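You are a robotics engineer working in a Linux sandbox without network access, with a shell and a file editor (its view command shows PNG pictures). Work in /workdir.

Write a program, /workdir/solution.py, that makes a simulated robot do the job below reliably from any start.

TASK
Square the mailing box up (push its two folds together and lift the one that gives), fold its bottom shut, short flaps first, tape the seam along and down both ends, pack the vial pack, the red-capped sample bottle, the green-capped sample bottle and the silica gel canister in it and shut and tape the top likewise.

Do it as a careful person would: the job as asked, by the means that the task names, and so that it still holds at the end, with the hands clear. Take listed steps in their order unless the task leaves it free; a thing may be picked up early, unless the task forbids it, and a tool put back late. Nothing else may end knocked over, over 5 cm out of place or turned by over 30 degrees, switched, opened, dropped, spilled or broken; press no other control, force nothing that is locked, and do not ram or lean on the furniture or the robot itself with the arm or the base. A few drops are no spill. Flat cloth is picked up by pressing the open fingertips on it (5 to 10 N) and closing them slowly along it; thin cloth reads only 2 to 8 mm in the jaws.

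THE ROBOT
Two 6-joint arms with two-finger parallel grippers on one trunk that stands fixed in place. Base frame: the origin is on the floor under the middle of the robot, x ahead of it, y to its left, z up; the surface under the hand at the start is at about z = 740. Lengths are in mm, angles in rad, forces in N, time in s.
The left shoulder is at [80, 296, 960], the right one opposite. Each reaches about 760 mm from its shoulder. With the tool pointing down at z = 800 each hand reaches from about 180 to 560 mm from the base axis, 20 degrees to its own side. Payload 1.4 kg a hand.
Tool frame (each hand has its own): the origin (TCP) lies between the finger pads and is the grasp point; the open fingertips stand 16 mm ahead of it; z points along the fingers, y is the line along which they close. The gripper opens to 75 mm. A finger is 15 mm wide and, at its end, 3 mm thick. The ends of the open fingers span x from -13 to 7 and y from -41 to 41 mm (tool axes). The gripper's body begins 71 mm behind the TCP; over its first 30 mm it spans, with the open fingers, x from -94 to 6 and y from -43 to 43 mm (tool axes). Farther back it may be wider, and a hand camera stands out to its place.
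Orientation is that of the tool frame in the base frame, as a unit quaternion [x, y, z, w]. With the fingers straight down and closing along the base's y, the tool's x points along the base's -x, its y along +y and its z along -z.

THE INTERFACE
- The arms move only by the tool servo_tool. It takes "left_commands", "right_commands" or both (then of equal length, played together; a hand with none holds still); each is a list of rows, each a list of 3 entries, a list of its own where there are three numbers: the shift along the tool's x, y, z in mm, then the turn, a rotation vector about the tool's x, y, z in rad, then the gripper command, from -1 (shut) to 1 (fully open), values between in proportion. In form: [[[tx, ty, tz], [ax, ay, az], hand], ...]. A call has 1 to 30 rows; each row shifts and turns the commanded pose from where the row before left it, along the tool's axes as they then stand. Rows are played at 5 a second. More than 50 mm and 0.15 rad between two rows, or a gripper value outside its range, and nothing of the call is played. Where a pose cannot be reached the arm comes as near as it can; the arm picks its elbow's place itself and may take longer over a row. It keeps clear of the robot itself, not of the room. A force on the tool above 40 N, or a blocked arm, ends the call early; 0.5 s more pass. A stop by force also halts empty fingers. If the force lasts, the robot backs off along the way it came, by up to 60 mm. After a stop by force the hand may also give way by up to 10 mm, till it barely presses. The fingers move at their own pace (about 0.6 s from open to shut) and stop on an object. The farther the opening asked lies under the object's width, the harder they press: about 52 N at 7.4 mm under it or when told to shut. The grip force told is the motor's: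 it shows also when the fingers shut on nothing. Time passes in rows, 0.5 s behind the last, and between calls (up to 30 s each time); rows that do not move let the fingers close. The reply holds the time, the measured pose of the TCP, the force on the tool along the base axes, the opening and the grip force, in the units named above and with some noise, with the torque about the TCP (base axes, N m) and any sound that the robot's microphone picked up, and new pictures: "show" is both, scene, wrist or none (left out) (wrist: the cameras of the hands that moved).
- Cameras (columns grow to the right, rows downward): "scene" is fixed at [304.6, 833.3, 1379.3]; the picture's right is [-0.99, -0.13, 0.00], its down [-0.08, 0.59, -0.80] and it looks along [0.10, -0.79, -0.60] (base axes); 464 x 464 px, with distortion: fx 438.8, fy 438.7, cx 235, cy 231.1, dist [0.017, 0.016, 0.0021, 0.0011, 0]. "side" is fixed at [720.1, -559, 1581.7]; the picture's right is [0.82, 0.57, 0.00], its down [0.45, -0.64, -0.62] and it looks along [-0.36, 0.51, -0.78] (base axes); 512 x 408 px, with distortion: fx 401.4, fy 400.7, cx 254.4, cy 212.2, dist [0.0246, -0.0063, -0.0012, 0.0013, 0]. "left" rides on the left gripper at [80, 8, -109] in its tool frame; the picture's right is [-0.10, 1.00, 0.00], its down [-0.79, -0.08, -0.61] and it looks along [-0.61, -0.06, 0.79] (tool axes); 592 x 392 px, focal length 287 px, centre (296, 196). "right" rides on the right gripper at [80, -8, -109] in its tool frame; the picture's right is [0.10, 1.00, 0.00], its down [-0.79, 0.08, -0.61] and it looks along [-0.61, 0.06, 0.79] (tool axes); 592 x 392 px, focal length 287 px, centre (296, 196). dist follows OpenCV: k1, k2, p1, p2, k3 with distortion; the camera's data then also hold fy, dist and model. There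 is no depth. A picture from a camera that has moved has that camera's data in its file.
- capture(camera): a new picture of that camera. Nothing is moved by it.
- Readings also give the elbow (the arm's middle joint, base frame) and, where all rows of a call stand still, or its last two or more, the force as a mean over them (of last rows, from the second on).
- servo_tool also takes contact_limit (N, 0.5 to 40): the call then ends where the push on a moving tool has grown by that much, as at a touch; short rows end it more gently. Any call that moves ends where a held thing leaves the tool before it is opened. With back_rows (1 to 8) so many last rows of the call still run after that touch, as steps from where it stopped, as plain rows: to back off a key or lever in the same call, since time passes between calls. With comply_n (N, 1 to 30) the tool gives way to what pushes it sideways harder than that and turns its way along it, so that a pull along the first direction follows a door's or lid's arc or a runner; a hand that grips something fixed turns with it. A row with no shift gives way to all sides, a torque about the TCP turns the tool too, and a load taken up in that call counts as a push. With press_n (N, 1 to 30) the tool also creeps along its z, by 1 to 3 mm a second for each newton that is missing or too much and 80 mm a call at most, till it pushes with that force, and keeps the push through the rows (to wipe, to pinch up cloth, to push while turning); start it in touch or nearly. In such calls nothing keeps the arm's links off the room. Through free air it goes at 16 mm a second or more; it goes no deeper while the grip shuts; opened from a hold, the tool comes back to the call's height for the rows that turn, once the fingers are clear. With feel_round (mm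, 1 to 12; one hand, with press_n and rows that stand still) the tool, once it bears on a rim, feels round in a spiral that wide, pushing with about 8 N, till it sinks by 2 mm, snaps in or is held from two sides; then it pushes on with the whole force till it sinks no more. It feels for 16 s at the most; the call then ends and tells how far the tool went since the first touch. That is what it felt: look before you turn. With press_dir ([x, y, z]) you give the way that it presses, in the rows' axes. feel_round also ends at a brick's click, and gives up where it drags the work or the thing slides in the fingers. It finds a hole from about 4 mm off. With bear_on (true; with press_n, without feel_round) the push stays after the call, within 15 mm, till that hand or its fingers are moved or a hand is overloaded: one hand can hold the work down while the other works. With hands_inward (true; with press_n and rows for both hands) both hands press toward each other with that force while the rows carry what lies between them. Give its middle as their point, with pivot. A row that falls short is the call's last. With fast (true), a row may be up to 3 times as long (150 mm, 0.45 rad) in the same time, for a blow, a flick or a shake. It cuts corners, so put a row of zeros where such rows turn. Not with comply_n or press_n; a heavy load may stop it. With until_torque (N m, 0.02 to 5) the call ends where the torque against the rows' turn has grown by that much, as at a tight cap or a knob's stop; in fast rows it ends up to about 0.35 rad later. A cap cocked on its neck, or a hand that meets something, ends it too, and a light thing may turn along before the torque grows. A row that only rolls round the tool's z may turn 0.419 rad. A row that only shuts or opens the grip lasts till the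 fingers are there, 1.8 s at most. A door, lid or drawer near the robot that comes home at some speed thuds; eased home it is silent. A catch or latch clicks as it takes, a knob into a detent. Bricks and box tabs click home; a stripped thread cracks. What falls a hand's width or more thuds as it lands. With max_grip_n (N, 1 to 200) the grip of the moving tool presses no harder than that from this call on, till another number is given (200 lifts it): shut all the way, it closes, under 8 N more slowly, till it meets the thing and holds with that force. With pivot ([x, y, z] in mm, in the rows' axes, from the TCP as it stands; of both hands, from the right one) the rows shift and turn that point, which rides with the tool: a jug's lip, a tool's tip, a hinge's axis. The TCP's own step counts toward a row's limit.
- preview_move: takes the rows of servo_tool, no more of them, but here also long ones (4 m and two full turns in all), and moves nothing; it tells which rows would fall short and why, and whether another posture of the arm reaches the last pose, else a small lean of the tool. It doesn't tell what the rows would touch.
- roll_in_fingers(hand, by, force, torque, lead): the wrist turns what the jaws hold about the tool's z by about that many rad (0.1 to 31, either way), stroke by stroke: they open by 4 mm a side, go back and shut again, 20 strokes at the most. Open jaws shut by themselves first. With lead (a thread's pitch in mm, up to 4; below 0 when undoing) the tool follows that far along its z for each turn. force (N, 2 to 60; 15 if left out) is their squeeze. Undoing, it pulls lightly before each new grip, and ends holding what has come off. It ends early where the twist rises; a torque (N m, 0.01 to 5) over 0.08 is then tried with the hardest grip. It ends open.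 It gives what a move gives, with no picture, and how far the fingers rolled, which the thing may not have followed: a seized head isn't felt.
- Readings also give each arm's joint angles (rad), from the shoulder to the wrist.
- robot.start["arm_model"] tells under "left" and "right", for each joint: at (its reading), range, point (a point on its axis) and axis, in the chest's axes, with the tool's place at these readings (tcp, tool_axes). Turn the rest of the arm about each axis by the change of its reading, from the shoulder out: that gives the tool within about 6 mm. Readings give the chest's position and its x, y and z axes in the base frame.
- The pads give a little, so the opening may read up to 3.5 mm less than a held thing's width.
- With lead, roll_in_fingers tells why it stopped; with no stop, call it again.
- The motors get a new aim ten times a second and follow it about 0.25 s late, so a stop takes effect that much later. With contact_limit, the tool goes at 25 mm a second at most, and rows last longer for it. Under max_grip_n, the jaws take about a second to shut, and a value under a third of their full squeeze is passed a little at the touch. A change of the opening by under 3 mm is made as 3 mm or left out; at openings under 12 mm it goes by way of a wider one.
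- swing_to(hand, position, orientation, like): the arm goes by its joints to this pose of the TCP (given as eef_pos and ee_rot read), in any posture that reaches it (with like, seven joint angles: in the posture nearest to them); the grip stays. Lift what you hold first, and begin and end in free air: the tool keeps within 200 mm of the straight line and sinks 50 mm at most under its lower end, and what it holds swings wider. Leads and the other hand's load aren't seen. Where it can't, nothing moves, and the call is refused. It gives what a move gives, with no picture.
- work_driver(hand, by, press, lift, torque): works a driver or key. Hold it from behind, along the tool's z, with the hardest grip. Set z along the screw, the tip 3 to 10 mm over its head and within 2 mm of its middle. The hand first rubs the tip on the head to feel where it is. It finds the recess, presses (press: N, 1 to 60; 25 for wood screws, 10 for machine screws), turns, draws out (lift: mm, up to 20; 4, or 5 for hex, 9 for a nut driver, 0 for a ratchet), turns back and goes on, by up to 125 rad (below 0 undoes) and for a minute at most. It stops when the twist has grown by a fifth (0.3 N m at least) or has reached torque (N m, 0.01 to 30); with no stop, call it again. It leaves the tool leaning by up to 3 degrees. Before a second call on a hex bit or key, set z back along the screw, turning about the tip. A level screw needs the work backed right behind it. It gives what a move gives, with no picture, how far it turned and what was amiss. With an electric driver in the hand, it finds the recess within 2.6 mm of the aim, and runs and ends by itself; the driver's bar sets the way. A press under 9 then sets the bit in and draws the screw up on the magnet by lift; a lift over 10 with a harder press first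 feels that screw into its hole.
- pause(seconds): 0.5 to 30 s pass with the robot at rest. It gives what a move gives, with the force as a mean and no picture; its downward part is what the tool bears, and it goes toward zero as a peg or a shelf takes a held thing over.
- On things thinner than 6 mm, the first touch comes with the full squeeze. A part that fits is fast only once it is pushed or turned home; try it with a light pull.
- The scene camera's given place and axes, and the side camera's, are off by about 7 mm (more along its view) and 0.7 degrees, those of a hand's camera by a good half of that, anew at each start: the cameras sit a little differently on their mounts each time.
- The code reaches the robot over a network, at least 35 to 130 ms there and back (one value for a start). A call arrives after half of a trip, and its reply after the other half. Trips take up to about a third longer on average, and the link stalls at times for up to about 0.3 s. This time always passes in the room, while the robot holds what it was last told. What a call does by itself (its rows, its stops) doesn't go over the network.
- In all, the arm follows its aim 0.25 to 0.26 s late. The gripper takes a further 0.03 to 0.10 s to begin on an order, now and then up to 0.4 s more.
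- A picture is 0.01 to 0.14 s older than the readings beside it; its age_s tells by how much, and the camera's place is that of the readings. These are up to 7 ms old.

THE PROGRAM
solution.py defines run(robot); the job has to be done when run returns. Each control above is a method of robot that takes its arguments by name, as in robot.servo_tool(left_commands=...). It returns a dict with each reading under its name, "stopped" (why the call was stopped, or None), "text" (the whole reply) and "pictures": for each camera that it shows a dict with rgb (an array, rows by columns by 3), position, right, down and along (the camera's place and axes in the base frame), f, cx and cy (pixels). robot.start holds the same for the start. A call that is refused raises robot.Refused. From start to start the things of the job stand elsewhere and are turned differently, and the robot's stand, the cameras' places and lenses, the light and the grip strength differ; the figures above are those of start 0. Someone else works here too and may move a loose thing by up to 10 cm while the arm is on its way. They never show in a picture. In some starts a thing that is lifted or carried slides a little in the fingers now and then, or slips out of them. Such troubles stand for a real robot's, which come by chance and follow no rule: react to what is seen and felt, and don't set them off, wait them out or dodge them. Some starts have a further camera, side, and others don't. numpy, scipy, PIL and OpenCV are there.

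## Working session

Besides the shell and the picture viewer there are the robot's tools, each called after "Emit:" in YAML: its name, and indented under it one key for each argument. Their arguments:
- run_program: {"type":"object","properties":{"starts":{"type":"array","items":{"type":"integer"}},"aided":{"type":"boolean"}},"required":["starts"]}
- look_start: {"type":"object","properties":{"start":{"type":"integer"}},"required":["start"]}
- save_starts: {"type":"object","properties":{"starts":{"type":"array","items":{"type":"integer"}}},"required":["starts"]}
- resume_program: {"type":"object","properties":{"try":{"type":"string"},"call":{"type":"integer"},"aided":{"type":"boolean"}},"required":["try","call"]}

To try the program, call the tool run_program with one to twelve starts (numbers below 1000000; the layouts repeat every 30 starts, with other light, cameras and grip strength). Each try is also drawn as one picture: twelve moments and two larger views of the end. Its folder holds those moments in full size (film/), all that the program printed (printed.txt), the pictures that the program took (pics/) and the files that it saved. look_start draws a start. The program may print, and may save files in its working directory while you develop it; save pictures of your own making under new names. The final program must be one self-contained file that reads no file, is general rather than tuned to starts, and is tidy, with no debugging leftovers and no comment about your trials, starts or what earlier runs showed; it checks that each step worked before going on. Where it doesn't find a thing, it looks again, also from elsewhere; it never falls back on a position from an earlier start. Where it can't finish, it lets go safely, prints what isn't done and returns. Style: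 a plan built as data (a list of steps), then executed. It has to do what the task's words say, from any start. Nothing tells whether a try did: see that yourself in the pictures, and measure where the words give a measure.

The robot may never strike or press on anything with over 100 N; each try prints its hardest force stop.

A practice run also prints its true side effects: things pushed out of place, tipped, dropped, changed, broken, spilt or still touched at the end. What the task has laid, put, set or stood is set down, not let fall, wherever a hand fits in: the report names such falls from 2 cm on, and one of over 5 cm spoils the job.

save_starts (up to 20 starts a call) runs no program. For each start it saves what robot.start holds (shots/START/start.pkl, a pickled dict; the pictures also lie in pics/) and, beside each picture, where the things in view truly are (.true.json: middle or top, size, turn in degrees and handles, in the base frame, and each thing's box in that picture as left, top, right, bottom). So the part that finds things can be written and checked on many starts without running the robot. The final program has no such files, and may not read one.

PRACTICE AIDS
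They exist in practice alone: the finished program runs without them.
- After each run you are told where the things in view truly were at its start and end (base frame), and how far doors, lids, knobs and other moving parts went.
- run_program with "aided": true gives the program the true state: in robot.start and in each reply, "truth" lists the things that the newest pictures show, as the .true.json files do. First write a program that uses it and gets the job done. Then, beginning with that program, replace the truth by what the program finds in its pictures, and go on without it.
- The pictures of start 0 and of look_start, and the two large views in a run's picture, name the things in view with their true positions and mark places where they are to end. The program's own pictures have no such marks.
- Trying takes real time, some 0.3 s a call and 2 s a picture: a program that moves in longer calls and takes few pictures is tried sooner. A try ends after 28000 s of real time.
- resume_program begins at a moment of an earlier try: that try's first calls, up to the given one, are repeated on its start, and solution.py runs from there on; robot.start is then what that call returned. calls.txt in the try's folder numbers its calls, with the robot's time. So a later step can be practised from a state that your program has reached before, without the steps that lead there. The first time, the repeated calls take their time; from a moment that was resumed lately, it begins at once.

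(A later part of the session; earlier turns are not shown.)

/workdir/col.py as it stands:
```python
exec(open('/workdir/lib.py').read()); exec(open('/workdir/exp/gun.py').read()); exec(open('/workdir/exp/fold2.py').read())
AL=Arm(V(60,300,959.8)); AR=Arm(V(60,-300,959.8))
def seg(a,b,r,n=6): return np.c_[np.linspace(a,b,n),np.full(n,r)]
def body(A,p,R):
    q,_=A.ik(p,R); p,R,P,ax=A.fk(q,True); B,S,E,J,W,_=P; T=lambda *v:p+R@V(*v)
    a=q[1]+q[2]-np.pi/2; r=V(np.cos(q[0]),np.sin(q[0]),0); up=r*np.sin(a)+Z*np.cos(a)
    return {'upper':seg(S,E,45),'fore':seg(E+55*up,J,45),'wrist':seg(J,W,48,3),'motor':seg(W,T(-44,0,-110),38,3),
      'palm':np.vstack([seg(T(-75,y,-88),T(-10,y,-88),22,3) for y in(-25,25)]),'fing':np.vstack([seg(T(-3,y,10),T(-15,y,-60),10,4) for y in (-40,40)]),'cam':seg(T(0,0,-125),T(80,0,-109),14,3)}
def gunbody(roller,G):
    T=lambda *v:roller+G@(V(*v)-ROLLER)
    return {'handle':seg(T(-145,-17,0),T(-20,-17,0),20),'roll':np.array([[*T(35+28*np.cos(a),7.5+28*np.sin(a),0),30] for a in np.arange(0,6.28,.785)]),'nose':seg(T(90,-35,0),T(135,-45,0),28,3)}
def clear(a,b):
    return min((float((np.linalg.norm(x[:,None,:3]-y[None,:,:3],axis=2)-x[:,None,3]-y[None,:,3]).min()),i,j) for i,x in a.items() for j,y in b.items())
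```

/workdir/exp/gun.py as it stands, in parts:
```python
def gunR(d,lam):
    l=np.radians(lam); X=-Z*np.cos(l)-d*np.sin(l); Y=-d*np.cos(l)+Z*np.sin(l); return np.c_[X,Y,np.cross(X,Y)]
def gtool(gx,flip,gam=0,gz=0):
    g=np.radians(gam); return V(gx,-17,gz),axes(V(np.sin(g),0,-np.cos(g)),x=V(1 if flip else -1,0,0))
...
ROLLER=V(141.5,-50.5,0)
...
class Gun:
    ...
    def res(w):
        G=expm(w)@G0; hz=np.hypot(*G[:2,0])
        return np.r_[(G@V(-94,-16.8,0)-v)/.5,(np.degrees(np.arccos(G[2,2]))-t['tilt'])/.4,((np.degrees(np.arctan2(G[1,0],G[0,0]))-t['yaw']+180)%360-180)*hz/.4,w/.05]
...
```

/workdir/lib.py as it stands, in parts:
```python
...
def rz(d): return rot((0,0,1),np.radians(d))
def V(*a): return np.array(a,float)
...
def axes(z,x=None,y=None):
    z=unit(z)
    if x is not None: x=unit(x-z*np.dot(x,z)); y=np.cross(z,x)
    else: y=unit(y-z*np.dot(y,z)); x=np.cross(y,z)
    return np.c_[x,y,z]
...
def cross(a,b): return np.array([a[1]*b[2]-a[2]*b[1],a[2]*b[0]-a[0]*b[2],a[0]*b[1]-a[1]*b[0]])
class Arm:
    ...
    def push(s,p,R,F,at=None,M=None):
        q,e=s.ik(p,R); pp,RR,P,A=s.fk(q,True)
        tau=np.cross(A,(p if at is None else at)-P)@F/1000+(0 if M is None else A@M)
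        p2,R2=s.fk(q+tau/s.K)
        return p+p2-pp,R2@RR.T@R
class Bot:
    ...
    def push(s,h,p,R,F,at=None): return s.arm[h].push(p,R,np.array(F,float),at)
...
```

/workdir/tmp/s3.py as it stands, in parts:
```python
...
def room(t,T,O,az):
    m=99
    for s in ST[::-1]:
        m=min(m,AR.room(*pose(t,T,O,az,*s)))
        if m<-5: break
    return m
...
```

```bash
cd /workdir; cat > tmp/s4.py <<'E'
exec(open('/workdir/col.py').read())
import itertools,sys
t,T=gtool(-62,1)
ST=[(-138,-55,-40,3.5,0),(-138,10,-40,3.5,0),(-10,2,5,0,8),(50,2,10,0,8),(105,2,30,0,7),(125,2,55,0,6),(134,-5,74,-2,0),(134,-30,74,-6,0),(134,-60,62,-6,0),(134,-60,33,-4,0)]
def gun(O,az,x,z,lam,Fd,Fz):
    d=rz(az)@V(1,0,0); r=O+x*d+z*Z; G=gunR(d,lam); com=r+G@(V(20,-5,-5)-ROLLER); p,R=r+G@(t-ROLLER),G@T
    c=AR.push(p,R,Fd*d-Fz*Z+4.6*Z,r,np.cross(com-r,4.6*Z)/1000)
    return AR.room(*c),np.vstack(list(body(AR,p,R).values())+list(body(AR,*c).values())),np.vstack(list(gunbody(r,G).values()))
def dist(x,y): return (np.linalg.norm(x[:,None,:3]-y[None,:,:3],axis=2)-x[:,None,3]-y[None,:,3]).min()
def lbody(p,R):
    B=body(AL,p,R); B['fing']=np.vstack([seg(p+R@V(-3,0,10),p+R@V(-15,y,-60),9,4) for y in(-35,35)]); return np.vstack(list(B.values()))
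for Oz,poses in((927,[(435,-110,136),(450,-60,125),(455,-20,120),(470,-80,118),(430,20,130)]),(845,[(450,-60,125),(455,-20,120),(470,-80,118),(430,20,130),(445,-20,125)])):
  for x,y,az in poses:
    O=V(x,y,Oz); d=rz(az)@V(1,0,0); n=np.cross(Z,d); S=[gun(O,az,*s) for s in ST]; A=np.vstack([s[1] for s in S[2:]]); Gb=np.vstack([s[2] for s in S[2:]]); res={}
    for lean in (25,35,45,60):
      best=(-99,)
      for s,hd,xs in itertools.product((-20,20,60,95),(-90,-70,-50,-30,-10),(1,-1,0)):
        h=rz(hd)@d; z=-h*np.sin(np.radians(lean))-Z*np.cos(np.radians(lean)); R=axes(z,x=h*xs) if xs else axes(z,x=n); P=O+s*d-68*n; p=P-16*z
        c=AL.push(p,R,-18*Z,P); r=AL.room(*c)
        if r<best[0] or r<0: continue
        L=np.vstack([lbody(p,R),lbody(*c)]); ca,cg=dist(L,A),dist(lbody(p,R),Gb); m=min(r,(ca-25)/2,cg)
        best=max(best,(round(m),round(r),round(ca),round(cg),s,hd,xs))
      res[lean]=best
    print(Oz,x,y,az,'roomR',round(min(s[0] for s in S)),res)
E
python3 tmp/s4.py
```

```text
927 435 -110 136 roomR 17 {25: (7, 8, 40, 11, 60, -70, -1), 35: (14, 16, 53, 24, 95, -70, 0), 45: (21, 21, 72, 36, 95, -70, -1), 60: (25, 48, 75, 38, 60, -50, 0)}
927 450 -60 125 roomR 32 {25: (-12, 2, 0, 15, 95, -30, -1), 35: (-9, 4, 7, 24, 95, -30, -1), 45: (-7, 4, 12, 17, 95, -30, -1), 60: (-6, 0, 12, 10, 95, -30, -1)}
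927 455 -20 120 roomR 30 {25: (-34, 15, -43, 4, 95, -30, -1), 35: (-29, 39, -34, -24, 95, -10, 0), 45: (-22, 46, -18, -17, 95, -10, 1), 60: (-26, 49, -19, -26, 95, -10, 1)}
927 470 -80 118 roomR 32 {25: (-25, 9, -25, 9, 95, -30, -1), 35: (-20, 11, -15, 4, 95, -30, -1), 45: (-17, 12, -9, -3, 95, -30, -1), 60: (-16, 41, -8, 3, 95, -30, 1)}
927 430 20 130 roomR 33 {25: (-33, 8, -40, 13, 95, -30, -1), 35: (-31, 11, -38, 12, 95, -30, -1), 45: (-31, 53, -36, -7, 95, -10, 1), 60: (-28, 39, -32, -16, 95, -10, 1)}
845 450 -60 125 roomR 19 {25: (-1, 2, 22, 15, 95, -30, -1), 35: (0, 4, 25, 27, 95, -30, -1), 45: (1, 4, 26, 31, 95, -30, -1), 60: (2, 45, 29, 21, 95, -30, 1)}
845 455 -20 120 roomR 20 {25: (-14, 15, -4, 8, 95, -30, -1), 35: (-15, 17, -4, 25, 95, -30, -1), 45: (-15, 45, -4, -5, 95, -30, 1), 60: (-13, 43, -1, 18, 95, -30, 1)}
845 470 -80 118 roomR 23 {25: (-5, 9, 15, 12, 95, -30, -1), 35: (-4, 11, 18, 27, 95, -30, -1), 45: (-4, 12, 17, 31, 95, -30, -1), 60: (-3, 43, 18, 21, 95, -30, 1)}
845 430 20 130 roomR 25 {25: (-25, 8, -25, 15, 95, -30, -1), 35: (-24, 53, -23, -24, 95, -10, 0), 45: (-23, 43, -21, -12, 95, -10, 1), 60: (-22, 31, -19, -11, 95, -10, 1)}
845 445 -20 125 roomR 23 {25: (-12, 8, 0, 15, 95, -30, -1), 35: (-12, 10, 1, 27, 95, -30, -1), 45: (-12, 53, 1, 6, 95, -30, 1), 60: (-11, 44, 3, 21, 95, -30, 1)}
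```

```bash
cd /workdir; sed -n '1,/^for Oz/p' tmp/s4.py | head -n -1 > tmp/s5.py; cat >> tmp/s5.py <<'E'
Oz=int(sys.argv[1])
for az in (112,118,124,130,136):
  out=[]
  for x,y in itertools.product((430,450,470,490),(-180,-155,-130,-105,-80,-55)):
    O=V(x,y,Oz); d=rz(az)@V(1,0,0); n=np.cross(Z,d); far=O-306*d
    if far[0]>680: continue
    S=[gun(O,az,*s) for s in ST]; rr=min(s[0] for s in S)
    if rr<4: continue
    A=np.vstack([s[1] for s in S[2:]]); Gb=np.vstack([s[2] for s in S[2:]]); best=(-99,)
    for lean,s,hd,xs in itertools.product((30,45),(60,95),(-70,-50,-30),(-1,0)):
        h=rz(hd)@d; z=-h*np.sin(np.radians(lean))-Z*np.cos(np.radians(lean)); R=axes(z,x=h*xs) if xs else axes(z,x=n); P=O+s*d-68*n; p=P-16*z
        c=AL.push(p,R,-18*Z,P); r=AL.room(*c)
        if r<best[0] or r<0: continue
        L=np.vstack([lbody(p,R),lbody(*c)]); ca,cg=dist(L,A),dist(lbody(p,R),Gb); best=max(best,(round(min(r,(ca-22)/2,cg)),lean,s,hd,xs))
    out.append((round(min(rr,best[0])),x,y,'R',round(rr),'far',*far[:2].round().astype(int).tolist(),best))
  for o in sorted(out,reverse=True)[:5]: print(Oz,az,*o)
E
(python3 tmp/s5.py 845 > tmp/o1 & python3 tmp/s5.py 927 > tmp/o2; wait); cat tmp/o1 tmp/o2
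```

```text
845 112 5 430 -155 R 17 far 545 -439 (5, 45, 95, -30, -1)
845 112 3 450 -155 R 17 far 565 -439 (3, 45, 95, -30, -1)
845 112 3 430 -180 R 12 far 545 -464 (3, 45, 95, -30, -1)
845 112 2 450 -180 R 13 far 565 -464 (2, 45, 95, -30, -1)
845 112 0 430 -130 R 16 far 545 -414 (0, 45, 95, -30, -1)
845 118 10 430 -155 R 10 far 574 -425 (10, 45, 95, -50, -1)
845 118 6 450 -180 R 6 far 594 -450 (10, 45, 95, -50, -1)
845 118 6 430 -180 R 6 far 574 -450 (16, 45, 95, -50, -1)
845 118 4 470 -130 R 15 far 614 -400 (4, 45, 95, -30, -1)
845 118 4 470 -180 R 6 far 614 -450 (4, 45, 95, -50, -1)
845 124 11 430 -105 R 12 far 601 -359 (11, 45, 95, -50, -1)
845 124 9 450 -105 R 12 far 621 -359 (9, 45, 95, -50, -1)
845 124 8 490 -130 R 8 far 661 -384 (11, 45, 95, -50, -1)
845 124 8 470 -105 R 12 far 641 -359 (8, 45, 95, -50, -1)
845 124 8 470 -130 R 8 far 641 -384 (15, 45, 95, -50, -1)
845 130 10 430 -80 R 10 far 627 -314 (19, 45, 95, -50, -1)
845 130 9 470 -80 R 9 far 667 -314 (16, 45, 95, -50, -1)
845 130 9 450 -55 R 14 far 647 -289 (9, 45, 95, -50, -1)
845 130 9 450 -80 R 9 far 647 -314 (18, 45, 95, -50, -1)
845 130 8 430 -55 R 14 far 627 -289 (8, 45, 95, -50, -1)
845 136 7 430 -55 R 7 far 650 -268 (16, 45, 95, -70, -1)
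845 136 6 450 -55 R 6 far 670 -268 (21, 45, 95, -70, -1)
927 112 -5 430 -180 R 26 far 545 -464 (-5, 45, 95, -30, -1)
927 112 -8 430 -155 R 25 far 545 -439 (-8, 45, 95, -30, -1)
927 112 -13 450 -180 R 28 far 565 -464 (-13, 45, 95, -30, -1)
927 112 -13 430 -130 R 24 far 545 -414 (-13, 45, 95, -30, -1)
927 112 -14 450 -155 R 28 far 565 -439 (-14, 45, 95, -30, -1)
927 118 1 430 -130 R 28 far 574 -400 (1, 45, 95, -30, -1)
927 118 0 450 -130 R 29 far 594 -400 (0, 45, 95, -30, -1)
927 118 -1 470 -155 R 26 far 614 -425 (-1, 45, 95, -30, -1)
927 118 -2 430 -180 R 23 far 574 -450 (-2, 45, 95, -50, -1)
927 118 -3 470 -130 R 29 far 614 -400 (-3, 45, 95, -30, -1)
927 124 18 450 -155 R 21 far 621 -409 (18, 45, 95, -50, -1)
927 124 17 430 -155 R 21 far 601 -409 (17, 45, 95, -50, -1)
927 124 15 470 -180 R 18 far 641 -434 (15, 45, 95, -50, -1)
927 124 15 450 -180 R 18 far 621 -434 (15, 45, 95, -50, -1)
927 124 13 430 -180 R 19 far 601 -434 (13, 45, 95, -50, -1)
927 130 18 470 -105 R 22 far 667 -339 (18, 45, 95, -50, -1)
927 130 17 450 -105 R 22 far 647 -339 (17, 45, 95, -50, -1)
927 130 16 430 -105 R 22 far 627 -339 (16, 45, 95, -50, -1)
927 130 16 430 -155 R 17 far 627 -389 (16, 45, 60, -50, 0)
927 130 15 450 -155 R 17 far 647 -389 (15, 45, 60, -50, 0)
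927 136 18 430 -105 R 18 far 650 -318 (22, 45, 95, -70, -1)
927 136 17 450 -105 R 17 far 670 -318 (17, 45, 95, -70, -1)
927 136 15 450 -130 R 15 far 670 -343 (18, 45, 95, -70, -1)
927 136 15 430 -130 R 15 far 650 -343 (23, 45, 95, -70, -1)
927 136 13 450 -155 R 13 far 670 -368 (18, 45, 95, -70, -1)
```

```bash
cd /workdir && ls && wc -l lib.py exp/*.py vis.py col.py
```

```text
__pycache__
col.py
exp
kin.py
lib.py
lib_old.py
mk
mont.py
pic
pics
runs
shots
solution.py
start0
tmp
vis.py
  177 lib.py
   27 exp/e1.py
   29 exp/e10.py
    8 exp/e11.py
   15 exp/e12.py
   11 exp/e13.py
   11 exp/e14.py
    9 exp/e15.py
   14 exp/e16.py
    6 exp/e17.py
    8 exp/e18.py
   11 exp/e19.py
   16 exp/e2.py
   13 exp/e20.py
   10 exp/e21.py
   12 exp/e22.py
    4 exp/e23.py
   24 exp/e24.py
   18 exp/e25.py
   12 exp/e26.py
   35 exp/e27.py
   15 exp/e28.py
   16 exp/e29.py
   19 exp/e3.py
   15 exp/e30.py
   26 exp/e4.py
   25 exp/e5.py
   29 exp/e6.py
   30 exp/e7.py
   27 exp/e8.py
   46 exp/e9.py
   27 exp/flip.py
   36 exp/fold.py
  108 exp/fold2.py
   79 exp/gun.py
   26 exp/sq.py
   12 exp/stand.py
   15 exp/turn.py
   24 vis.py
   13 col.py
 1058 total
```

```bash
cd /workdir && cat lib.py
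```

```text
import numpy as np, json, cv2, pickle
from scipy.spatial.transform import Rotation as Rot
np.set_printoptions(precision=1,suppress=True,linewidth=200)
def rot(axis,a):
    x,y,z=axis; c,s=np.cos(a),np.sin(a); C=1-c
    return np.array([[c+x*x*C,x*y*C-z*s,x*z*C+y*s],[y*x*C+z*s,c+y*y*C,y*z*C-x*s],[z*x*C-y*s,z*y*C+x*s,c+z*z*C]])
def rx(d): return rot((1,0,0),np.radians(d))
def ry(d): return rot((0,1,0),np.radians(d))
def rz(d): return rot((0,0,1),np.radians(d))
def V(*a): return np.array(a,float)
def unit(v): v=np.asarray(v,float); return v/np.linalg.norm(v)
def rv(M): return Rot.from_matrix(M).as_rotvec()
def expm(v): return Rot.from_rotvec(v).as_matrix()
D=np.diag([-1.,1,-1])
def axes(z,x=None,y=None):
    z=unit(z)
    if x is not None: x=unit(x-z*np.dot(x,z)); y=np.cross(z,x)
    else: y=unit(y-z*np.dot(y,z)); x=np.cross(y,z)
    return np.c_[x,y,z]
Z=V(0,0,1)
def cross(a,b): return np.array([a[1]*b[2]-a[2]*b[1],a[2]*b[0]-a[0]*b[2],a[0]*b[1]-a[1]*b[0]])
class Arm:
    """q = azimuth, shoulder, elbow, wrist pitch, wrist yaw, roll"""
    K=np.array([80,80,80,10,10,10.]); LO=np.radians([-148,-88,2,-88,-88,-118]); HI=np.radians([148,118,175,88,88,118])
    L1=264.; L2=np.hypot(245,60); BEND=np.arctan2(60,245)
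    def __init__(s,base): s.base=base
    def fk(s,q,full=False):
        r=V(np.cos(q[0]),np.sin(q[0]),0); l=V(-r[1],r[0],0); way=lambda a:r*np.cos(a)-Z*np.sin(a)
        S=s.base+20*r; E=S+s.L1*way(q[1]-np.pi/2); a=q[1]+q[2]-np.pi/2; J=E+s.L2*way(a-s.BEND); f=way(a+q[3]); W=J+74*f
        x0=way(a+q[3]+np.pi/2); z=f*np.cos(q[4])+l*np.sin(q[4]); x=x0*np.cos(q[5])+cross(z,x0)*np.sin(q[5])
        p=W+166.3*z+44*x; R=np.array([x,cross(z,x),z]).T
        return (p,R,np.array([s.base,S,E,J,W,W]),np.array([Z,l,l,l,-x0,z])) if full else (p,R)
    def ik(s,p,R):
        x,z=R[:,0],R[:,2]; W=p-166.3*z-44*x-s.base; az=np.arctan2(W[1],W[0]); r=V(np.cos(az),np.sin(az),0); l=V(-r[1],r[0],0)
        ph=np.arctan2(-z[2],z@r); x0=-r*np.sin(ph)-Z*np.cos(ph); a,h=W@r-20-74*np.cos(ph),W[2]+74*np.sin(ph); d=np.hypot(a,h); over=d-s.L1-s.L2
        ac=lambda c:np.arccos(min(1,max(-1,c)))
        q2=np.arctan2(a,h)-ac((s.L1**2+d*d-s.L2**2)/(2*s.L1*d)); q3=ac((d*d-s.L1**2-s.L2**2)/(2*s.L1*s.L2))+s.BEND
        return V(az,q2,q3,ph-q2-q3+np.pi/2,np.arcsin(min(1,max(-1,z@l))),np.arctan2(cross(x0,x)@z,x0@x)),over
    def room(s,p,R):
        q,over=s.ik(p,R)
        return min(np.degrees(min((q-s.LO).min(),(s.HI-q).min())),-over)
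    def slack(s,p,R):
        q,over=s.ik(p,R); return np.r_[np.degrees(np.minimum(q-s.LO,s.HI-q)),-over]
    def fit(s,p,R,least=2.5):
        for _ in range(25):
            m=s.slack(p,R); i=int(np.argmin(m))
            if m[i]>=least-.05: break
            nudge=lambda v:(p+v[:3],expm(v[3:]*.02)@R)
            g=np.array([s.slack(*nudge(e*.01))[i]-m[i] for e in np.eye(6)])/.01
            v=g*(least-m[i])/(g@g+1e-6); p,R=nudge(v*min(1,15/np.linalg.norm(v)))
        return p,R
    def push(s,p,R,F,at=None,M=None):
        q,e=s.ik(p,R); pp,RR,P,A=s.fk(q,True)
        tau=np.cross(A,(p if at is None else at)-P)@F/1000+(0 if M is None else A@M)
        p2,R2=s.fk(q+tau/s.K)
        return p+p2-pp,R2@RR.T@R
class Bot:
    def q(s,h): return np.array(s.last[h+'_joint angles'])[[0,1,3,4,5,6]]
    def push(s,h,p,R,F,at=None): return s.arm[h].push(p,R,np.array(F,float),at)
    def save(s): s.log[0][0]['_base']=BASE; pickle.dump(s.log,open('log.pkl','wb'))
    def __init__(s,robot):
        s.arm={'left':Arm(V(60,300,959.8)),'right':Arm(V(60,-300,959.8))}
        s.r=robot; s.truth={}; s.cmd={}; s.g={}; s.log=[]; s.take(robot.start)
        for h in('left','right'):
            s.cmd[h]=s.pose(h); s.g[h]=float(np.clip(s.last[h+'_width']/37.5-1,-1,1))
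    def take(s,r):
        if 'left_eef_pos' in r: s.last=r
        s.log.append(({k:v for k,v in r.items() if k!='pictures'},dict(s.cmd),dict(s.g)))
        for l in r['text'].split('\n'):
            if not (getattr(s,'quiet',0) and l.startswith('heard')) and not l.startswith(('left_','right_','chest','time_s','taken','stops so far','left joints allow','right joints allow')): print('  TXT',l[:260])
        for t in r.get('truth') or []: s.truth[t['name'].replace('mailing box ','')]=t
        return r
    def pose(s,h): return np.array(s.last[h+'_eef_pos']),Rot.from_quat(s.last[h+'_ee_rot']).as_matrix()
    def F(s,h): return np.array(s.last[h+'_contact_force'])
    def rep(s,h,tag=''):
        p,R=s.pose(h); c=s.cmd[h]
        print(f"{tag} t{s.last['time_s']} {h[0]} p{p} dp{p-c[0]} dR{np.degrees(rv(R@c[1].T))} F{s.F(h)} w{s.last[h+'_width']} g{s.last[h+'_grip_force']}",s.last['stopped'] or '',s.last.get('sound',''))
    def swing(s,h,p,R,**k):
        r=s.r.swing_to(hand=h,position=list(map(float,p)),orientation=list(Rot.from_matrix(R).as_quat()),**k); s.cmd[h]=(np.array(p,float),R); s.take(r)
    def cap(s,c):
        r=s.take(s.r.capture(camera=c)); return r['pictures'][c]
    def move(s,left=None,right=None,step=25,ang=0.12,hold=0,**k):
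        """left/right: list of (p,R[,g]) waypoints, None entries keep"""
        W={h:w for h,w in(('left',left),('right',right)) if w is not None}
        W={h:([w] if isinstance(w,tuple) else w) for h,w in W.items()}
        n=max(len(w) for w in W.values()); P={h:[] for h in W}; cur={h:(*s.cmd[h],s.g[h]) for h in W}
        for i in range(n):
            nx={}; m=1
            for h,w in W.items():
                t=w[min(i,len(w)-1)]; c=cur[h]
                nx[h]=(c[0] if t[0] is None else np.array(t[0],float),c[1] if t[1] is None else t[1],t[2] if len(t)>2 else c[2])
                m=max(m,int(np.ceil(np.linalg.norm(nx[h][0]-c[0])/step-1e-6)),int(np.ceil(np.linalg.norm(rv(c[1].T@nx[h][1]))/ang-1e-6)))
            for h in W:
                c,t=cur[h],nx[h]; v=rv(c[1].T@t[1])
                P[h]+=[(c[0]+(t[0]-c[0])*j/m,c[1]@expm(v*j/m),t[2]) for j in range(1,m+1)]
            cur=nx
        for h in W: P[h]+=[P[h][-1]]*hold
        N=len(P[h])
        for h in W:
            Q=[(*s.arm[h].fit(p,R),g) for p,R,g in P[h]]
            dv=[(np.linalg.norm(a[0]-c[0]),np.degrees(np.linalg.norm(rv(a[1].T@c[1])))) for a,c in zip(Q,P[h])]
            if np.max(dv)>6 and np.max(dv[-1])>4: print('FIT',h,np.max(dv,0),'end',np.array(dv[-1]))
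            P[h]=Q
        for h in W:
            i=0
            while i<len(P[h]):
                a=P[h][i-1] if i else s.cmd[h]; c=P[h][i]; v=rv(a[1].T@c[1])
                if np.linalg.norm(v)>(.44 if k.get('fast') else .149) or np.linalg.norm(c[0]-a[0])>(149 if k.get('fast') else 49.5):
                    for o in W:
                        a=P[o][i-1] if i else s.cmd[o]; c=P[o][i]; P[o].insert(i,(*s.arm[o].fit((a[0]+c[0])/2,a[1]@expm(rv(a[1].T@c[1])/2),1.5),c[2]))
                    if len(P[h])>N+200: raise RuntimeError('path breaks')
                else: i+=1
        N=len(P[h])
        for a in range(0,N,30):
            kw={}
            for h in W:
                rows=[]; p0,R0=s.cmd[h]
                for p,R,g in P[h][a:a+30]:
                    rows.append([(R0.T@(p-p0)).tolist(),rv(R0.T@R).tolist(),float(g)]); p0,R0=p,R
                kw[h+'_commands']=rows; s.cmd[h]=(p0,R0); s.g[h]=g
            kk=dict(k)
            if a+30<N: kk.pop('show',None)
            r=s.take(s.r.servo_tool(**kw,**kk))
            if r['stopped'] or 'out of reach' in r['text']:
                print('STOPPED',r['stopped'])
                for h in s.cmd: s.cmd[h]=s.pose(h)
                s.log[-1][1].update(s.cmd)
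                break
        return r
    def jmove(s,step=40,**W):
        P={}
        for h,t in W.items():
            a=s.arm[h]; q0=a.ik(*s.cmd[h])[0]; q1=a.ik(t[0],t[1])[0]
            q1=a.ik(*a.fit(t[0],t[1]))[0]
            P[h]=[(*a.fk(q0+(q1-q0)*f),*t[2:]) for f in np.linspace(0,1,7)[1:-1]]+[t]
        return s.move(**P,step=step,ang=.145)
    def grip(s,h,g,**k): return s.move(**{h:(None,None,g)},hold=1,**k)
    def angles(s):
        return ' '.join(f"{''.join(w[0] for w in n.split())}={t['now']:.1f}" for n,t in s.truth.items() if 'now' in t)

def boxframe(b):
    t=b.truth['back wall']; l=b.truth['left wall']
    u=unit((np.array(t['centre'])-l['centre'])*[1,1,0]); w=np.cross([0,0,1],u); C=np.array(t['centre'])-85*u; C[2]=740
    return C,u,w
Z=V(0,0,1)

def run(robot):
    b=Bot(robot)
    if RESUME:
        for h in b.cmd: b.cmd[h]=tuple(map(np.array,RESUME[0][h])); b.g[h]=RESUME[1][h]
        b.truth.update(RESUME[2])
    try: main(b)
    finally: b.save()
RESUME=None; BASE=0

def tilted(u,w,t): return axes(-Z*np.cos(np.radians(t))+u*np.sin(np.radians(t)),x=-w)
def tip(p,R): return p-16*R[:,2]
def short(n): return ''.join(w[0] for w in n.replace('mailing box ','').split())
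def snap(b,tag,cams=('side',),hands=True):
    T={}
    for c in cams:
        b.cap(c); T.update({t['name']:t for t in b.log[-1][0].get('truth') or []})
    m=T.get('mailing box',{})
    print(tag,*(('L',b.pose('left')[0].round(),b.F('left').round(),'R',b.pose('right')[0].round(),b.F('right').round()) if hands else ()),' '.join(f"{short(n)}={t['now']:.0f}" for n,t in T.items() if 'now' in t and abs(t['now'])>2),m.get('centre'),m.get('yaw'),m.get('tilt'))
    return T
def wallang(T):
    for n in ('left wall','right wall','back wall'):
        t=T.get('mailing box '+n)
        if t: return t['now'] if n!='back wall' else 180-t['now']
def boxpose(b,cams=('side','scene')):
    T=snap(b,'pose',cams,False); g=lambda n:T.get('mailing box '+n if n else 'mailing box')
    c=lambda n:np.array(g(n)['centre'])
    if g('left wall') and g('right wall'): O=(c('left wall')+c('right wall'))/2; u=unit(c('right wall')-c('left wall'))
    else:
        O=(c('')+c('back wall'))/2; wl=g('left wall') or g('right wall'); u=unit(np.array(wl['centre'])-O)*(-1 if g('left wall') else 1)
    e3=np.array((g('back wall') or g('left wall') or g('right wall'))['axis'])
    return O,axes(e3,x=u)
```

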